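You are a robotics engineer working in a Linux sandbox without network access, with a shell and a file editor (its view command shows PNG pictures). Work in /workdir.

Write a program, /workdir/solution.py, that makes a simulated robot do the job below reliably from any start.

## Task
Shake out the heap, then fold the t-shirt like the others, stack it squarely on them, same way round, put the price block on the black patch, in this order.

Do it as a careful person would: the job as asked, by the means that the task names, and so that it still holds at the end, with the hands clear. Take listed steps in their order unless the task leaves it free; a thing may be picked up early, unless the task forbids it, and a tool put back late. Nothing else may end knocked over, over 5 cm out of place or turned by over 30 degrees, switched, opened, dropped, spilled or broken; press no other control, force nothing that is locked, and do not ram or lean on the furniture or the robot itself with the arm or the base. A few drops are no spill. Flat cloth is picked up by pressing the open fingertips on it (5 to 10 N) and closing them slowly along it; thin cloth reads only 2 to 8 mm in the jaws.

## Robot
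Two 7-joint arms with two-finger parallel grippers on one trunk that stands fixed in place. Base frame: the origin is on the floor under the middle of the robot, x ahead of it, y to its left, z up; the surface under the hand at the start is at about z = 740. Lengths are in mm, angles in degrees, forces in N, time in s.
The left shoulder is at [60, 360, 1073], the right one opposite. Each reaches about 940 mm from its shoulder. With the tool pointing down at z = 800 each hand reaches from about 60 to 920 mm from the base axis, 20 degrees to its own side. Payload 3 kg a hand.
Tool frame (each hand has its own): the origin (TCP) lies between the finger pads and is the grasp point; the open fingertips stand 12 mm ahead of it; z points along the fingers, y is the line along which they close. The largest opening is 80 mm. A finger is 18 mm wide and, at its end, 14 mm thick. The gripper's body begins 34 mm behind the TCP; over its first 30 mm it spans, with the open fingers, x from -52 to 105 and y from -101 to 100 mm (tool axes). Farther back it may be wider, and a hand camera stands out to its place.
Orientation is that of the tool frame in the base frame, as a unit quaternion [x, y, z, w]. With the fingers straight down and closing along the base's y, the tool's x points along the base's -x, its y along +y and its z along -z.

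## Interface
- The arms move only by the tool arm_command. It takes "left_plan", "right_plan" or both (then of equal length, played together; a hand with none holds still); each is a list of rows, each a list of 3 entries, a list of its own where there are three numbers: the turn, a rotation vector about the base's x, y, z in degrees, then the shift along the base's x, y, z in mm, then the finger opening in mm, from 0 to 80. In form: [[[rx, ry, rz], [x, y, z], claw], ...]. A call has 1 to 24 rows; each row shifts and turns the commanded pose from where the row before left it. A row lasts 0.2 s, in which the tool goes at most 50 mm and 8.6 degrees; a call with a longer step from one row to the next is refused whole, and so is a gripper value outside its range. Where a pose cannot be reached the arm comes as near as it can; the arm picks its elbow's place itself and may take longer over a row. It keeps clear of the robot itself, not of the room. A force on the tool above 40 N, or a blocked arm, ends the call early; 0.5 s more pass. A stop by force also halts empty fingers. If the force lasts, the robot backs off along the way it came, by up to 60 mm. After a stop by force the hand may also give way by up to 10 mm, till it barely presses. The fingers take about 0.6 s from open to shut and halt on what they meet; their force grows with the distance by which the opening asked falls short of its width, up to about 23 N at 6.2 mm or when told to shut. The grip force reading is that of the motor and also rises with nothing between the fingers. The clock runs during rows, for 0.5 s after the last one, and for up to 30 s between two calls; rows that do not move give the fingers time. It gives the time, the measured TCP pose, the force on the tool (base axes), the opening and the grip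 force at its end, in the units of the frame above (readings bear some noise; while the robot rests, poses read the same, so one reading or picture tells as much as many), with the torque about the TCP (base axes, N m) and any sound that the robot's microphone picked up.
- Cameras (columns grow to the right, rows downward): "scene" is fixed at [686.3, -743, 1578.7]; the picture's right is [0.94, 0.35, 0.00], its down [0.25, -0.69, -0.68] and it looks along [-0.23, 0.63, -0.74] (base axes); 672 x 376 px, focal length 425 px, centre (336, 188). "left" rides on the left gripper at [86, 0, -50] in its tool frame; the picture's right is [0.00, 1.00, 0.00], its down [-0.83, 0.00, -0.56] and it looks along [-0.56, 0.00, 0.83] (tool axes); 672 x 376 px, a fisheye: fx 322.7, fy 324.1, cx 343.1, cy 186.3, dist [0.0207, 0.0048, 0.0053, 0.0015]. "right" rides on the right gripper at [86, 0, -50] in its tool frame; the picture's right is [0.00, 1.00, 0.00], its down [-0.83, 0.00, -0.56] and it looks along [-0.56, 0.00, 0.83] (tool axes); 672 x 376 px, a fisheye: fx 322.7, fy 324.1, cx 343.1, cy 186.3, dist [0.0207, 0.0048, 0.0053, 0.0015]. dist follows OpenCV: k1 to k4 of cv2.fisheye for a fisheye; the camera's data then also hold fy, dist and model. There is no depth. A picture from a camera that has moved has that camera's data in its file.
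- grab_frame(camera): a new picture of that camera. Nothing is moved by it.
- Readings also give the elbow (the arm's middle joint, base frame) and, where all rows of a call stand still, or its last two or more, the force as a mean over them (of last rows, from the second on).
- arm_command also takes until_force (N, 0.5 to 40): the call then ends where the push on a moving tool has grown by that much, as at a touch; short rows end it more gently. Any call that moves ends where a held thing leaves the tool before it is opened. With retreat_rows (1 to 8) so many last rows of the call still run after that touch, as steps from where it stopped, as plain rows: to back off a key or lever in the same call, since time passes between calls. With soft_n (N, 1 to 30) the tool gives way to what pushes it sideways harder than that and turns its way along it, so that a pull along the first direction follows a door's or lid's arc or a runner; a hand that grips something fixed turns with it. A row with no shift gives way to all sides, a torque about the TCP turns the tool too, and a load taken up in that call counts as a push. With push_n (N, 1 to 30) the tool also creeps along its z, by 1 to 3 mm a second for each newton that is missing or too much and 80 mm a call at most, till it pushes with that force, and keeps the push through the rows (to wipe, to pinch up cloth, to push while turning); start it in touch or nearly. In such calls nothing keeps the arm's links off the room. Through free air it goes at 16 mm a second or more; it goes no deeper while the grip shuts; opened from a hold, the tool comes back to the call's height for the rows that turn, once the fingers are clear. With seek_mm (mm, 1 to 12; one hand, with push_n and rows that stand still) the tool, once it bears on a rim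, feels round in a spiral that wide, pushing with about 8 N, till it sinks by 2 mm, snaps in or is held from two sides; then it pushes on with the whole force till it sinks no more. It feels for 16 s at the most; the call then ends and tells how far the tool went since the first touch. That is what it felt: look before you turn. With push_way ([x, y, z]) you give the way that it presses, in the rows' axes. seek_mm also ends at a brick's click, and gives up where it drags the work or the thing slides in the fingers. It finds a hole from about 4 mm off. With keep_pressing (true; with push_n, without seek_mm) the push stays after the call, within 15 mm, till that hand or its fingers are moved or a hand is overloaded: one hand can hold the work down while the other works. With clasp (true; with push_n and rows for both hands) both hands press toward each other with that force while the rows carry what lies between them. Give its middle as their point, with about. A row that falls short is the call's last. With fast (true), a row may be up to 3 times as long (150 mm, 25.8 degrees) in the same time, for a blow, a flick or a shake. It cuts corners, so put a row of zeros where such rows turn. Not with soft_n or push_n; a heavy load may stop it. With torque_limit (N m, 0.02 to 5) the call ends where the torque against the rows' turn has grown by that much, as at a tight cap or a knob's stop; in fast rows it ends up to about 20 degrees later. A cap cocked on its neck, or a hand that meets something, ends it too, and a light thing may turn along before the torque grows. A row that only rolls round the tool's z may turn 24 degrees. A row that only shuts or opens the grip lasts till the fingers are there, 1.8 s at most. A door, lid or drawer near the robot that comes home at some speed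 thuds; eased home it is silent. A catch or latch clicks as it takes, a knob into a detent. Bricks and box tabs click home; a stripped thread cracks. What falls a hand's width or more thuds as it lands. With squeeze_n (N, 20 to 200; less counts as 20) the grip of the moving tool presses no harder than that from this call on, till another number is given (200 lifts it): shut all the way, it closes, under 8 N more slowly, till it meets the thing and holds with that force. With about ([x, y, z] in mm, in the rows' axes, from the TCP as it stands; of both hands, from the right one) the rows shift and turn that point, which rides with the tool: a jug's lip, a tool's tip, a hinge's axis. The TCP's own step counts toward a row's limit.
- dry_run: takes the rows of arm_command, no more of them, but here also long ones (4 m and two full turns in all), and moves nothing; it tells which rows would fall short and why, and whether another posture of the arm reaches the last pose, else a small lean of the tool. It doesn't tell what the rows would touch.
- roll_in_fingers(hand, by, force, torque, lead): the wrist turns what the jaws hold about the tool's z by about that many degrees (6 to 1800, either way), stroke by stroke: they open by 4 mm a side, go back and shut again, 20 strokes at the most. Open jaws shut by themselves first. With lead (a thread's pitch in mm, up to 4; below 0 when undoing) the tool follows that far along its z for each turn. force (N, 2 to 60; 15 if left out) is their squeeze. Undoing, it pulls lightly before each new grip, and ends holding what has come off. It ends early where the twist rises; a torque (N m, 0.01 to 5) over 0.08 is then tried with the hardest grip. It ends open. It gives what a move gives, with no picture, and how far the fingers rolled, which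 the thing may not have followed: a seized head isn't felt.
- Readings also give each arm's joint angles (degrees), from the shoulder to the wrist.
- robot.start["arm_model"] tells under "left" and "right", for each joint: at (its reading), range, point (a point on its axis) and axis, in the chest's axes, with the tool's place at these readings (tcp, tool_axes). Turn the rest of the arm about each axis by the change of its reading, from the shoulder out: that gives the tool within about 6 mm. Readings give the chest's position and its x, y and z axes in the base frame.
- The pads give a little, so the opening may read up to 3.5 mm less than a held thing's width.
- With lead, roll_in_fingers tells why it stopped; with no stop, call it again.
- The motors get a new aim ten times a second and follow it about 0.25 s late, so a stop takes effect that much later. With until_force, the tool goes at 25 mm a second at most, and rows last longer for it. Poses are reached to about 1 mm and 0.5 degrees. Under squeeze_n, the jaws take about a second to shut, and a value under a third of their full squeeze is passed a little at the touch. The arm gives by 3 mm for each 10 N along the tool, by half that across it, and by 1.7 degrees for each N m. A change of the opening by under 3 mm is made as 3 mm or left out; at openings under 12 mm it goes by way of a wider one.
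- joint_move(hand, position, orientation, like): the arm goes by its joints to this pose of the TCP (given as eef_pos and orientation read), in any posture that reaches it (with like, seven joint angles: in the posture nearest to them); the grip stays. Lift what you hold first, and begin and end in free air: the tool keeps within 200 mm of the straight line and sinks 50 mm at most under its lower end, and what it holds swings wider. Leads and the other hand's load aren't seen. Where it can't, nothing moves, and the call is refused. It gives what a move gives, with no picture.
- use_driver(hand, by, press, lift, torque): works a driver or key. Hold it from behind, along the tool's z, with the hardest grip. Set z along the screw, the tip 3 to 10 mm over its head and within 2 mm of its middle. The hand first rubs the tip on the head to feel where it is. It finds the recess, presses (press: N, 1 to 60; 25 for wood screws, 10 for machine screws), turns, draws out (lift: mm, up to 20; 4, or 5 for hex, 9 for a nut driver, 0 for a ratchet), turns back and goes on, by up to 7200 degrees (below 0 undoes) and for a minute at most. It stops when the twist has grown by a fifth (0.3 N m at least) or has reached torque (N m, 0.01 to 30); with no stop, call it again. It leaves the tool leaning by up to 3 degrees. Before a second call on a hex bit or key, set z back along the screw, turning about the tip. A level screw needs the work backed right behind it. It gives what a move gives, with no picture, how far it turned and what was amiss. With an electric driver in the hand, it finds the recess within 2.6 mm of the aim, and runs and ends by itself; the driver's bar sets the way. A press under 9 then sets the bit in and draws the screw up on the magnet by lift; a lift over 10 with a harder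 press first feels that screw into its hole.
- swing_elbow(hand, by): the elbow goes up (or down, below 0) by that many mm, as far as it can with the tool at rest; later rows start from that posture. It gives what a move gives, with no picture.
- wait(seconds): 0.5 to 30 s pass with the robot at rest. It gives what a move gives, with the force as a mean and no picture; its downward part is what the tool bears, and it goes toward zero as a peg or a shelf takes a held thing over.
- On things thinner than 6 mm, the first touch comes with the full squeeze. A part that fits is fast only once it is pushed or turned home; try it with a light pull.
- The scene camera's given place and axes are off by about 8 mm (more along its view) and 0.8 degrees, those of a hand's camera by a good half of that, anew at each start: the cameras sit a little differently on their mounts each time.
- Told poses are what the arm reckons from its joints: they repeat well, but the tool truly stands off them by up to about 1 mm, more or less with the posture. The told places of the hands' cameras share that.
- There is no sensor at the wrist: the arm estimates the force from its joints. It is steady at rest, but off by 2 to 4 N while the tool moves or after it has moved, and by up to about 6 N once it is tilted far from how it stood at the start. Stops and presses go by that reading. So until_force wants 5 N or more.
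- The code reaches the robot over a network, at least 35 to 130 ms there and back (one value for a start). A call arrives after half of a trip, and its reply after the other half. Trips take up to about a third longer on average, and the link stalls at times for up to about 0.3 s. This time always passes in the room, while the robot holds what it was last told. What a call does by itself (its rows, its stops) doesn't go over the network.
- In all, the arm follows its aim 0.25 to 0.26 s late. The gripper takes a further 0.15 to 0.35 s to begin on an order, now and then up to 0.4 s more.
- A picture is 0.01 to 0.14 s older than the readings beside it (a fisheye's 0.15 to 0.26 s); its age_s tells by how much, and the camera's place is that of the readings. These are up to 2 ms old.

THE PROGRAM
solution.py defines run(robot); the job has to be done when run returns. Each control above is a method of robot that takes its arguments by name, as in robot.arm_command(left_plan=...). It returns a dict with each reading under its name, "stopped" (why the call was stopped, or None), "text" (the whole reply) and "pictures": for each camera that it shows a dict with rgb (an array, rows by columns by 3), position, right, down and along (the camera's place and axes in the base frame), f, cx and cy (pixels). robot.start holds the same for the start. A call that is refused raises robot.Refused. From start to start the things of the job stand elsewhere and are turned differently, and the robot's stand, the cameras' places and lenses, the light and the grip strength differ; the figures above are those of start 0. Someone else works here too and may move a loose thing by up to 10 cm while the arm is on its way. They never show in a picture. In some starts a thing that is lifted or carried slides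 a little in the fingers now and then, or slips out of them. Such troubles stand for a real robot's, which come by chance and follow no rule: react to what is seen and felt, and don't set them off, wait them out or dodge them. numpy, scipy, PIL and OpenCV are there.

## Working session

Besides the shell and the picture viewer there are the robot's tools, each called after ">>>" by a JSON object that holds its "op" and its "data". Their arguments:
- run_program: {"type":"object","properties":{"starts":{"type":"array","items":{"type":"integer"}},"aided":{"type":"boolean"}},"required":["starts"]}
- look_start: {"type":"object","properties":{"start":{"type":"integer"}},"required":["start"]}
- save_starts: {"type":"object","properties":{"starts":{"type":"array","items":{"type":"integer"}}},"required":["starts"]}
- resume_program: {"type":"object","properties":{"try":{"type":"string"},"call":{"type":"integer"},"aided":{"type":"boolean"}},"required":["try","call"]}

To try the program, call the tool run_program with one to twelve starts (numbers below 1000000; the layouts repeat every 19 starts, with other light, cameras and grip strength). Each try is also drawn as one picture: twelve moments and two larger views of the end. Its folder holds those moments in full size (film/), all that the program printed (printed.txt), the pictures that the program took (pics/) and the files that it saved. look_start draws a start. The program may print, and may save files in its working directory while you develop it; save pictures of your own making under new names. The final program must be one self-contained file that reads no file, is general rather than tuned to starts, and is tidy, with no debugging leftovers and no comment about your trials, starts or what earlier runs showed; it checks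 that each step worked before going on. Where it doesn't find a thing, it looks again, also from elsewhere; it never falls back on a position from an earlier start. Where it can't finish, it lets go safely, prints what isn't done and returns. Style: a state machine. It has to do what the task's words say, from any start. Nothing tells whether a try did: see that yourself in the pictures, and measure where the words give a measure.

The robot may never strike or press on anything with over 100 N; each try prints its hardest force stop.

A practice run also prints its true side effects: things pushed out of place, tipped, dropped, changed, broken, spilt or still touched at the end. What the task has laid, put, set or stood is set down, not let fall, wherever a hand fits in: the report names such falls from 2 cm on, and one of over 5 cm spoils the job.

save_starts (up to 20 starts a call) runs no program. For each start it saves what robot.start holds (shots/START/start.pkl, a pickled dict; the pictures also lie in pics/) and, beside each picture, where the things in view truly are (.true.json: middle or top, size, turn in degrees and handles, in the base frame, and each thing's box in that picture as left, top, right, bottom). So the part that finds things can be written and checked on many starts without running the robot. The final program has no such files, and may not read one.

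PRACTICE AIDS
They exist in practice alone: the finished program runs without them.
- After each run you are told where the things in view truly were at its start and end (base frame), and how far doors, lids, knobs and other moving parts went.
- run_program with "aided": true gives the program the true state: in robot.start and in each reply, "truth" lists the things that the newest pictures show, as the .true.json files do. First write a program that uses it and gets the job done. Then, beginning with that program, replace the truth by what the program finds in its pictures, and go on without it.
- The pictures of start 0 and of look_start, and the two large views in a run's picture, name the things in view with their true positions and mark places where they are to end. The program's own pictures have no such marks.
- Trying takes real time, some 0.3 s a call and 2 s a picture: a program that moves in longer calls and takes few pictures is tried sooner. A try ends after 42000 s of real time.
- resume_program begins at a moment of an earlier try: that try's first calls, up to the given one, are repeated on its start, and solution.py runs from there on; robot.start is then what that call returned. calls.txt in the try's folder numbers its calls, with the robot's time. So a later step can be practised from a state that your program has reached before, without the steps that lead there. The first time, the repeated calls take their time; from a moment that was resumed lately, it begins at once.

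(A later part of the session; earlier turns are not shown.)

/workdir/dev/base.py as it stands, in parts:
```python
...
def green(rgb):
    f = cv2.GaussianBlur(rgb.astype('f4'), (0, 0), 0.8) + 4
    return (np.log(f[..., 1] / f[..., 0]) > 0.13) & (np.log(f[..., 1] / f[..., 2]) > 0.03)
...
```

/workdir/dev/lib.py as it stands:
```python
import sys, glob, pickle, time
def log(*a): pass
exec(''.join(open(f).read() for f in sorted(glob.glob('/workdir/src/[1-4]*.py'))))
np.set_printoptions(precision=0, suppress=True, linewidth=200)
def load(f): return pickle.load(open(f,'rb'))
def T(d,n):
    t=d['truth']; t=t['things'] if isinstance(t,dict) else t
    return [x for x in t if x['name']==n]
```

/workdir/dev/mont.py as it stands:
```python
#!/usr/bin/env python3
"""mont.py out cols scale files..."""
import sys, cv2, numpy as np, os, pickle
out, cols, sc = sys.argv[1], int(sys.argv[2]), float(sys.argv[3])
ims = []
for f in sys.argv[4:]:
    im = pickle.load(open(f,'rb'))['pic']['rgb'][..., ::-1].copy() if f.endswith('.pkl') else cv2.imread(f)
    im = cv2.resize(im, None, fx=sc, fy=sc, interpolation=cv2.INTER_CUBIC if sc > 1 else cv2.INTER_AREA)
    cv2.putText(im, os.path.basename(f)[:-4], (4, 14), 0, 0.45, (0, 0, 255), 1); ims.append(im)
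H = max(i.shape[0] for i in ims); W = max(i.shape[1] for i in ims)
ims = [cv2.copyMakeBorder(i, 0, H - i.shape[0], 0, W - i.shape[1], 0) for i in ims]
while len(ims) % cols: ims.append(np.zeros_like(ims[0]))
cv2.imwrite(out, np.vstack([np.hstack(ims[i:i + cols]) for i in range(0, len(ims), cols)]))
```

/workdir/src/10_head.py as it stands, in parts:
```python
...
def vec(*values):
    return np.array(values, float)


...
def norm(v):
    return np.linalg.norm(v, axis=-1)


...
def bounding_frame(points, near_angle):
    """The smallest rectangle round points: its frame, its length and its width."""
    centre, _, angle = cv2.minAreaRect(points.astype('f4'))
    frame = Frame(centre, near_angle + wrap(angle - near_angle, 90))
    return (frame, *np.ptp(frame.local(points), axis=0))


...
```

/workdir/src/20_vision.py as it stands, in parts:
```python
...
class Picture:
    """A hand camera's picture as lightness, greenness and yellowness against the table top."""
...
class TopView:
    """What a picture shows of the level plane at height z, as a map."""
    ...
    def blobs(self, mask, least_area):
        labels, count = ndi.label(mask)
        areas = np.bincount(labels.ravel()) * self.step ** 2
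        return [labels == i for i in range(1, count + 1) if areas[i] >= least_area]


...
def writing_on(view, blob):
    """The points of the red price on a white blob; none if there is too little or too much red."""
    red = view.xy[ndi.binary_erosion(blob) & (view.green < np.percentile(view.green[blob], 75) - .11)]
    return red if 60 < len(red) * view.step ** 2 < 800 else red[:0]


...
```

View /tmp/a.png

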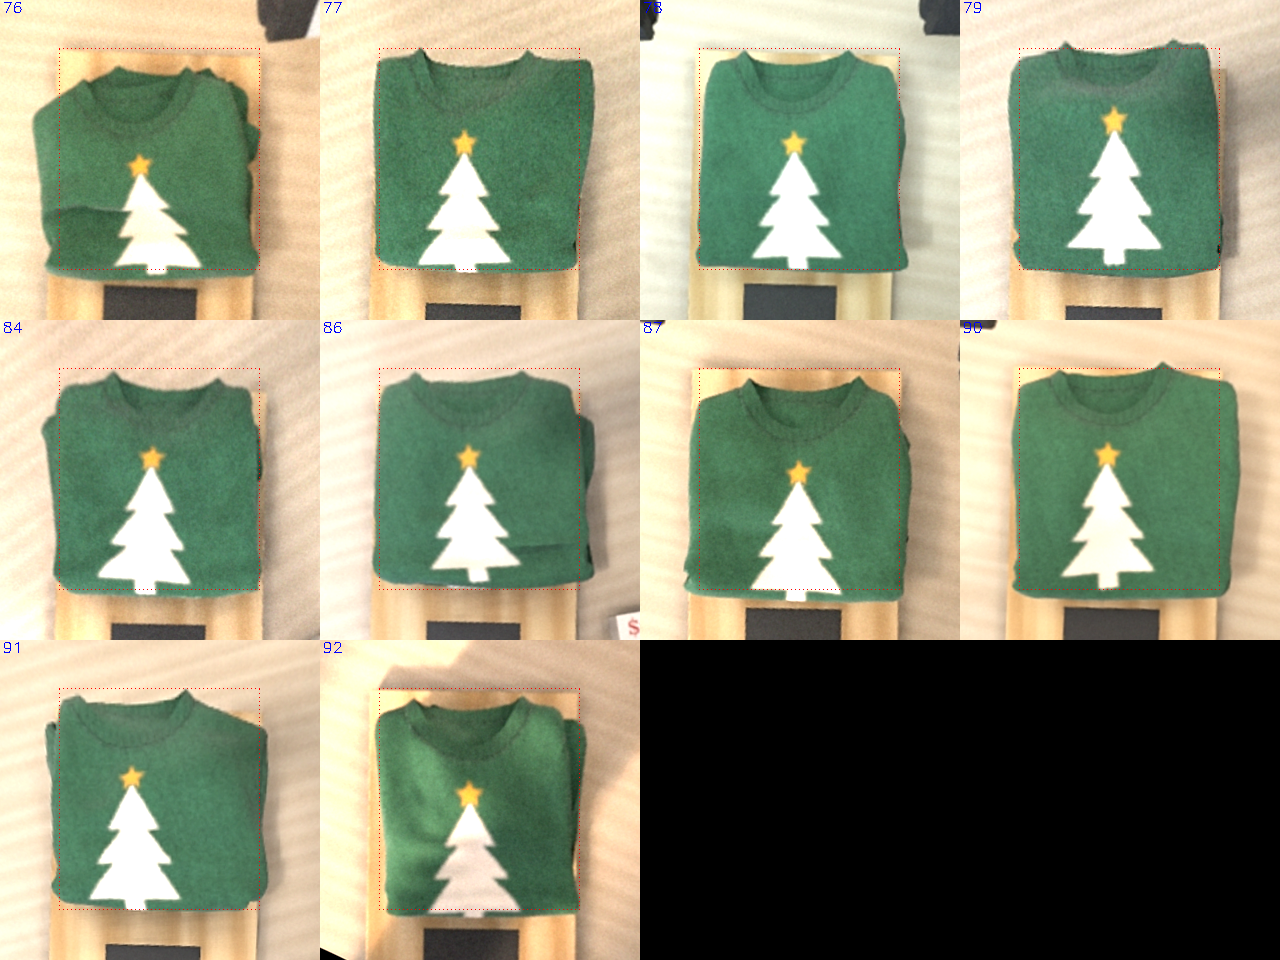

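```bash
cd /workdir && for s in 103 96; do echo "-- $s"; grep -E '^(== (draw|shake|fold_c|fold_side|fold_half|calib)|SPREAD|TROUBLE|COLLAR|PACKET)' runs/045_start$s/log.txt | sed 's/array//g; s/ (after.*//' | cut -c1-150; done; echo -- 100;  sed -n '/== place_block/,$p' runs/045_start100/log.txt | sed 's/|l \[[^|]*|r/|r/; s/ q\[.*//' | cut -c1-140 | head -50; grep -H COLLAR runs/045*/log.txt | cut -c10- | tr '\n' ';'
```

```text
-- 103
SPREAD [676. 417.] 160 0.234 None cuffs None print 996 margin -253
== draw_out
SPREAD [546. 207.] -23 0.77 (([706., 141.]), -20, 279) cuffs (([526., 442.]), ([658.,  10.])) print 0 margin 1
== calibrate
SPREAD [546. 206.] -22 0.766 (([704., 143.]), -20, 279) cuffs (([360.,  46.]), ([752., 274.])) print 0 margin -1
== shake_out
SPREAD [580. 188.] -27 0.945 (([751., 107.]), -25, 279) cuffs None print 0 margin 41
== fold_corners
TROUBLE the cloth is not in the fingers
SPREAD [584. 183.] -27 0.89 None cuffs None print 0 margin 43
== draw_out
SPREAD [550. 201.] -110 0.656 (([634., 347.]), 50, 299) cuffs (([748., 250.]), ([342.,  56.])) print 0 margin -5
== shake_out
SPREAD [537. 201.] -28 0.718 (([676., 123.]), -32, 280) cuffs None print 176 margin 4
== shake_out
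SPREAD [578. 182.] -24 0.954 (([754., 110.]), -24, 280) cuffs (([389.,  76.]), ([811., 238.])) print 4068 margin 36
== draw_out
SPREAD [540. 212.] -25 0.773 (([702., 132.]), -28, 290) cuffs (([514., 426.]), ([634.,   4.])) print 0 margin 0
== shake_out
SPREAD [576. 195.] -27 0.962 (([747., 110.]), -24, 278) cuffs (([632., 369.]), ([690., -17.])) print 0 margin 40
== fold_corners
TROUBLE the cloth is not in the fingers
SPREAD [586. 185.] -29 0.894 None cuffs (([614., 417.]), ([696., -25.])) print 0 margin 45
== shake_out
SPREAD [518. 206.] 108 0.594 None cuffs (([610.,  30.]), ([550., 458.])) print 0 margin -119
== shake_out
SPREAD [566. 210.] -110 0.709 (([693., 152.]), -22, 288) cuffs None print 0 margin 0
== shake_out
SPREAD [577. 187.] -23 0.945 (([756., 118.]), -22, 274) cuffs None print 0 margin 31
== fold_corners
COLLAR [3. 4.] hem 186
== fold_half
PACKET [507. 228.] -24 193 211 fill 0.87
SPREAD [511. 222.] 79 0.313 None cuffs None print 0 margin -138
== draw_out
SPREAD [558. 238.] -108 0.563 (([678., 265.]), -3, 274) cuffs None print 1616 margin -26
== draw_out
SPREAD [555. 206.] 67 0.702 None cuffs (([504., 448.]), ([658.,  18.])) print 3628 margin -147
== shake_out
SPREAD [562. 199.] -110 0.692 (([687., 126.]), -24, 277) cuffs None print 0 margin 4
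== shake_out
-- 96
SPREAD [669. 440.] -50 0.226 None cuffs None print 1092 margin -101
== draw_out
SPREAD [562. 222.] -21 0.877 (([722., 166.]), -25, 286) cuffs (([396.,  68.]), ([782., 296.])) print 0 margin 10
== calibrate
SPREAD [566. 223.] -22 0.871 (([724., 167.]), -25, 285) cuffs (([402.,  70.]), ([784., 296.])) print 0 margin 11
== shake_out
SPREAD [599. 179.] -26 0.933 None cuffs None print 0 margin 29
== draw_out
SPREAD [535. 220.] 105 0.576 None cuffs (([392.,  60.]), ([580., 464.])) print 0 margin -143
== shake_out
SPREAD [542. 233.] 102 0.59 None cuffs (([610.,  48.]), ([578., 476.])) print 0 margin -161
== shake_out
SPREAD [566. 237.] -30 0.683 (([698., 164.]), -26, 272) cuffs None print 0 margin -1
== shake_out
SPREAD [600. 213.] -30 0.926 (([769., 120.]), -28, 261) cuffs None print 0 margin 23
== fold_corners
COLLAR [ 2. -2.] hem 170
== fold_half
PACKET [545. 268.] -29 194 194 fill 0.85
PACKET [545. 269.] -29 193 195 fill 0.85
-- 100
== place_block (after call 263)
#265 [2269s 332] place_block/see_block/search/look |r [686,-209,936] Fz0.7 w80.0
#266 [2269s 333] place_block/see_block/search/look/straighten |r [687,-208,936] Fz0.2 w80.0
#267 pic 46_place_block right 822.0 0.33 [[946, -82, 800], [1062, -206, 767], [978, -183, 797], [936, -161, 802], [1002, -101, 792]]
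#269 [2271s 335] place_block |r [655,-216,891] Fz0.3 w80.0
#270 pic 47_place_block right 822.0 0.33 [[946, -82, 800], [1062, -206, 767], [978, -183, 797], [936, -161, 802], [1002, -101, 792]]
#272 [2274s 338] place_block |r [654,-215,760] Fz1.1 w40.0
TROUBLE the price block is not in the fingers
#273 >> REFUSED dry_run let_go give rows for one hand, or as many for the one as for the other
#275 [2275s 340] let_go |r [654,-216,880] Fz1.0 w40.0
== place_block (after call 275)
#277 [2277s 342] place_block/see_block/search/look |r [687,-207,937] Fz0.1 w80.0
#278 [2277s 342] place_block/see_block/search/look/straighten |r [687,-207,937] Fz0.4 w80.0
#279 pic 48_place_block right 822.0 0.33 [[946, -82, 800], [1062, -206, 767], [978, -183, 797], [936, -161, 802], [1002, -101, 792]]
#281 [2279s 344] place_block/see_block/search/look |r [736,-224,1049] Fz-1.0 w80.0
#282 [2279s 345] place_block/see_block/search/look/straighten |r [736,-223,1049] Fz-0.9 w80.0
#283 pic 49_place_block right 822.0 0.33 [[946, -82, 800], [1062, -206, 767], [978, -183, 797], [936, -161, 802], [1002, -101, 792]]
#285 [2281s 346] place_block/see_block/search/look |r [738,-186,950] Fz-1.7 w80.0
#286 [2281s 347] place_block/see_block/search/look/straighten |r [738,-186,949] Fz-1.6 w80.0
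#287 pic 50_place_block right 822.0 0.33 [[946, -82, 800], [1062, -206, 767], [978, -183, 797], [936, -161, 802], [1002, -101, 792]]
#289 [2283s 349] place_block/see_block/search/look |r [650,-68,1043] Fz0.2 w80.0
#290 [2284s 350] place_block/see_block/search/look/straighten |r [650,-68,1042] Fz-0.8 w80.0
#291 pic 51_place_block right 822.0 0.33 [[946, -82, 800], [1062, -206, 767], [978, -183, 797], [936, -161, 802], [1002, -101, 792]]
#293 [2286s 352] place_block/see_block/search/look |r [682,-313,1037] Fz0.2 w80.0
#294 [2286s 352] place_block/see_block/search/look/straighten |r [681,-313,1036] Fz0.3 w80.0
#295 pic 52_place_block right 822.0 0.33 [[946, -82, 800], [1062, -206, 767], [978, -183, 797], [936, -161, 802], [1002, -101, 792]]
#297 [2289s 355] place_block/see_block/search/look |r [720,-33,1071] Fz-0.9 w80.0
#298 [2289s 356] place_block/see_block/search/look/straighten |r [719,-32,1072] Fz-1.0 w80.0
#299 pic 53_place_block right 822.0 0.33 [[946, -82, 800], [1062, -206, 767], [978, -183, 797], [936, -161, 802], [1002, -101, 792]]
TROUBLE the price block is not to be seen
#300 >> REFUSED dry_run let_go give rows for one hand, or as many for the one as for the other
== place_block (after call 300)
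#302 [2291s 357] place_block/see_block/search/look |r [687,-207,937] Fz1.1 w80.0
#303 [2291s 358] place_block/see_block/search/look/straighten |r [688,-208,936] Fz1.0 w80.0
#304 pic 54_place_block right 822.0 0.33 [[946, -82, 800], [1062, -206, 767], [978, -183, 797], [936, -161, 802], [1002, -101, 792]]
#306 [2293s 360] place_block/see_block/search/look |r [736,-224,1049] Fz-2.5 w80.0
#307 [2294s 360] place_block/see_block/search/look/straighten |r [736,-223,1049] Fz0.5 w80.0
#308 pic 55_place_block right 822.0 0.33 [[946, -82, 800], [1062, -206, 767], [978, -183, 797], [936, -161, 802], [1002, -101, 792]]
#310 [2295s 362] place_block/see_block/search/look |r [742,-181,948] Fz-0.6 w80.0
#311 [2296s 363] place_block/see_block/search/look/straighten |r [742,-181,947] Fz1.0 w80.0
#312 pic 56_place_block right 822.0 0.33 [[946, -82, 800], [1062, -206, 767], [978, -183, 797], [936, -161, 802], [1002, -101, 792]]
#314 [2298s 364] place_block |r [747,-182,891] Fz1.3 w80.0
#315 pic 57_place_block right 822.0 0.33 [[946, -82, 800], [1062, -206, 767], [978, -183, 797], [936, -161, 802], [1002, -101, 792]]
#317 [2310s 368] place_block |r [748,-184,764] Fz8.8 w49.9
#319 [2320s 370] place_block |r [831,-309,780] Fz0.8 w49.9
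#321 [2323s 372] place_block |r [832,-310,778] Fz1.5 w49.9
      >> stopped in row 4 (right hand): the force on the tool changed by as much as was asked; the commanded pose now lies on the row's line
#323 [2325s 373] place_block |r [830,-310,867] Fz-0.7 w72.0
== check_block (after call 323)
#325 [2326s 376] check_block/see_block/search/look |r [788,-312,960] Fz2.0 w80.0
start100/log.txt:COLLAR [ 3. -1.] hem 220;start100/log.txt:COLLAR [1. 1.] hem 168;start101/log.txt:COLLAR [ 1. -7.] hem 208;start101/log.txt:COLLAR [ 1. -7.] hem 171;start102/log.txt:COLLAR [ 1. -4.] hem 187;start103/log.txt:COLLAR [3. 4.] hem 186;start104/log.txt:COLLAR [ 2. -4.] hem 168;start93/log.txt:COLLAR [ 2. -4.] hem 184;start94/log.txt:COLLAR [ 3. -5.] hem 177;start95/log.txt:COLLAR [3. 0.] hem 164;start96/log.txt:COLLAR [ 2. -2.] hem 170;start97/log.txt:COLLAR [ 1. -2.] hem 186;start98/log.txt:COLLAR [ 4. -3.] hem 198;start98/log.txt:COLLAR [ 2. -1.] hem 190;start98/log.txt:COLLAR [2. 0.] hem 179;start99/log.txt:COLLAR [ 1. -3.] hem 173;
```

```bash
cd /workdir && grep -B3 -E '0\.933|0\.89 |193 211' runs/045_start{96,103}/log.txt | grep -o 'start[0-9]*\|pic [^ ]*' | tr '\n' ' '; python3 dev/mont.py /tmp/a.png 3 .8 runs/045_start100/v_{48,49,50,52,55,56}_place_block.pkl $(ls runs/045_start96/v_1[5-7]_check_spread.pkl | head -1) runs/045_start103/v_*check_packet.pkl runs/045_start103/v_*check_strip.pkl
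```

```text
start96 pic 08_draw_out start96 start96 pic 09_draw_out start96 start96 pic 17_check_spread start96 start96 pic 18_check_spread start96 start103 pic 22_check_spread start103 start103 pic 23_check_spread start103 start103 start103 start103 pic 33_draw_out start103 start103 pic 34_draw_out start103 start103 pic 35_draw_out start103 start103 start103 start103 pic 41_fold_corners start103 start103 start103 start103 pic 48_shake_out start103 start103 start103 start103 pic 60_fold_half start103 start103 start103 start103 pic 61_check_packet start103 
```

View /tmp/a.png

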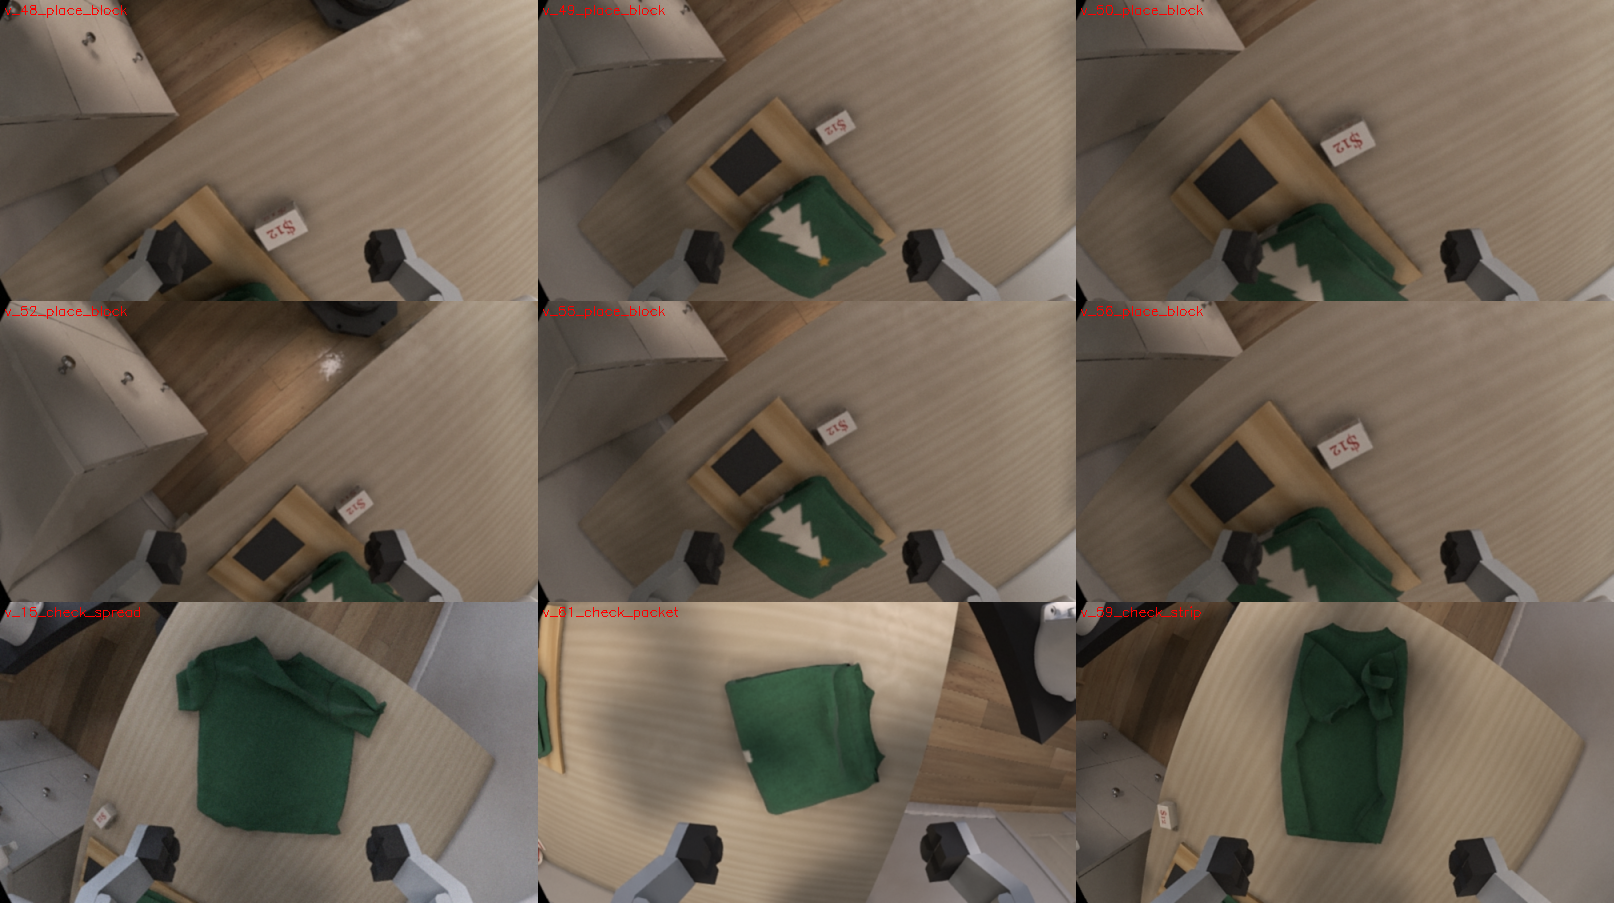

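```bash
cd /workdir && grep -h -B1 '^COLLAR' runs/045*/log.txt | grep STRIP | python3 -c "
import sys,re
for l in sys.stdin:
    p=eval(l[l.index('[('):l.rindex(']')+1]); print([b-c for a,b,c in p], l.split()[-1])"; cat > /tmp/p.py <<'E'
exec(open('/workdir/dev/lib.py').read())
for k in (48,49,50,51,52,55,56):
    D=load(f'/workdir/runs/045_start100/v_{k}_place_block.pkl'); P=Picture(D['pic'],D['mount']); b=vec(747,-182)
    view=TopView(P,b,770,360,step=1.5)
    wood = cv2.resize(ndi.median_filter(view.yellow[::8, ::8], 11), view.yellow.shape)
    white = ndi.binary_opening(view.seen & (view.yellow < wood - .045), iterations=3)
    for blob in view.blobs(ndi.binary_fill_holes(white), 600):
        if norm(view.xy[blob].mean(0)-b)>60: continue
        ring = ndi.binary_dilation(blob, iterations=7) & ~ndi.binary_dilation(blob, iterations=2)
        w=writing_on(view,blob)
        print(k,blob.sum()*2.25,view.seen[ring].all(),np.percentile(np.abs(view.green[ring] - np.median(view.green[ring])), [60,70,80]).round(3).tolist(),round(np.percentile(view.light[blob], 80)-np.median(view.light[ring]),2),len(w),bounding_frame(view.xy[blob],-45)[1:])
E
python3 /tmp/p.py
```

```text
[169, 173, 175, 178, 181, 194, 225, 224] 197
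[170, 176, 178, 181, 181, 182, 176, 166] 197
[171, 174, 171, 171, 175, 185, 195, 207] 197
[171, 175, 173, 171, 173, 174, 171, 170] 198
[170, 173, 176, 180, 184, 183, 188, 186] 194
[183, 190, 194, 201, 203, 203, 196, 186] 198
[161, 164, 169, 176, 180, 180, 177, 163] 186
[174, 174, 179, 186, 194, 194, 191, 181] 189
[155, 161, 162, 167, 173, 174, 178, 175] 193
[162, 162, 163, 166, 171, 170, 169, 163] 195
[167, 170, 170, 174, 176, 182, 178, 168] 188
[163, 171, 176, 180, 186, 190, 193, 185] 193
[158, 165, 163, 167, 173, 207, 235, 191] 190
[155, 164, 165, 170, 175, 180, 185, 184] 182
[157, 166, 165, 168, 171, 172, 177, 174] 186
[168, 176, 178, 184, 184, 191, 187, 170] 189
48 1707.75 True [0.021, 0.042, 0.082] 0.58 123 (np.float64(53.033008588991066), np.float64(31.81980515339464))
49 1696.5 True [0.012, 0.016, 0.028] 0.58 117 (np.float64(53.13254477389459), np.float64(32.230917494756305))
50 1667.25 True [0.012, 0.017, 0.054] 0.58 126 (np.float64(52.87208162949038), np.float64(31.88469043263649))
51 2002.5 True [0.011, 0.017, 0.082] 0.58 126 (np.float64(62.578950135009464), np.float64(33.941125496954285))
52 1629.0 False [0.014, 0.02, 0.036] 0.55 112 (np.float64(52.91815876246283), np.float64(32.0335451469267))
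55 1721.25 True [0.012, 0.015, 0.031] 0.55 122 (np.float64(55.19150798426966), np.float64(32.32399880448264))
56 1658.25 True [0.011, 0.015, 0.038] 0.56 124 (np.float64(54.09366876077089), np.float64(30.759144981614817))
```

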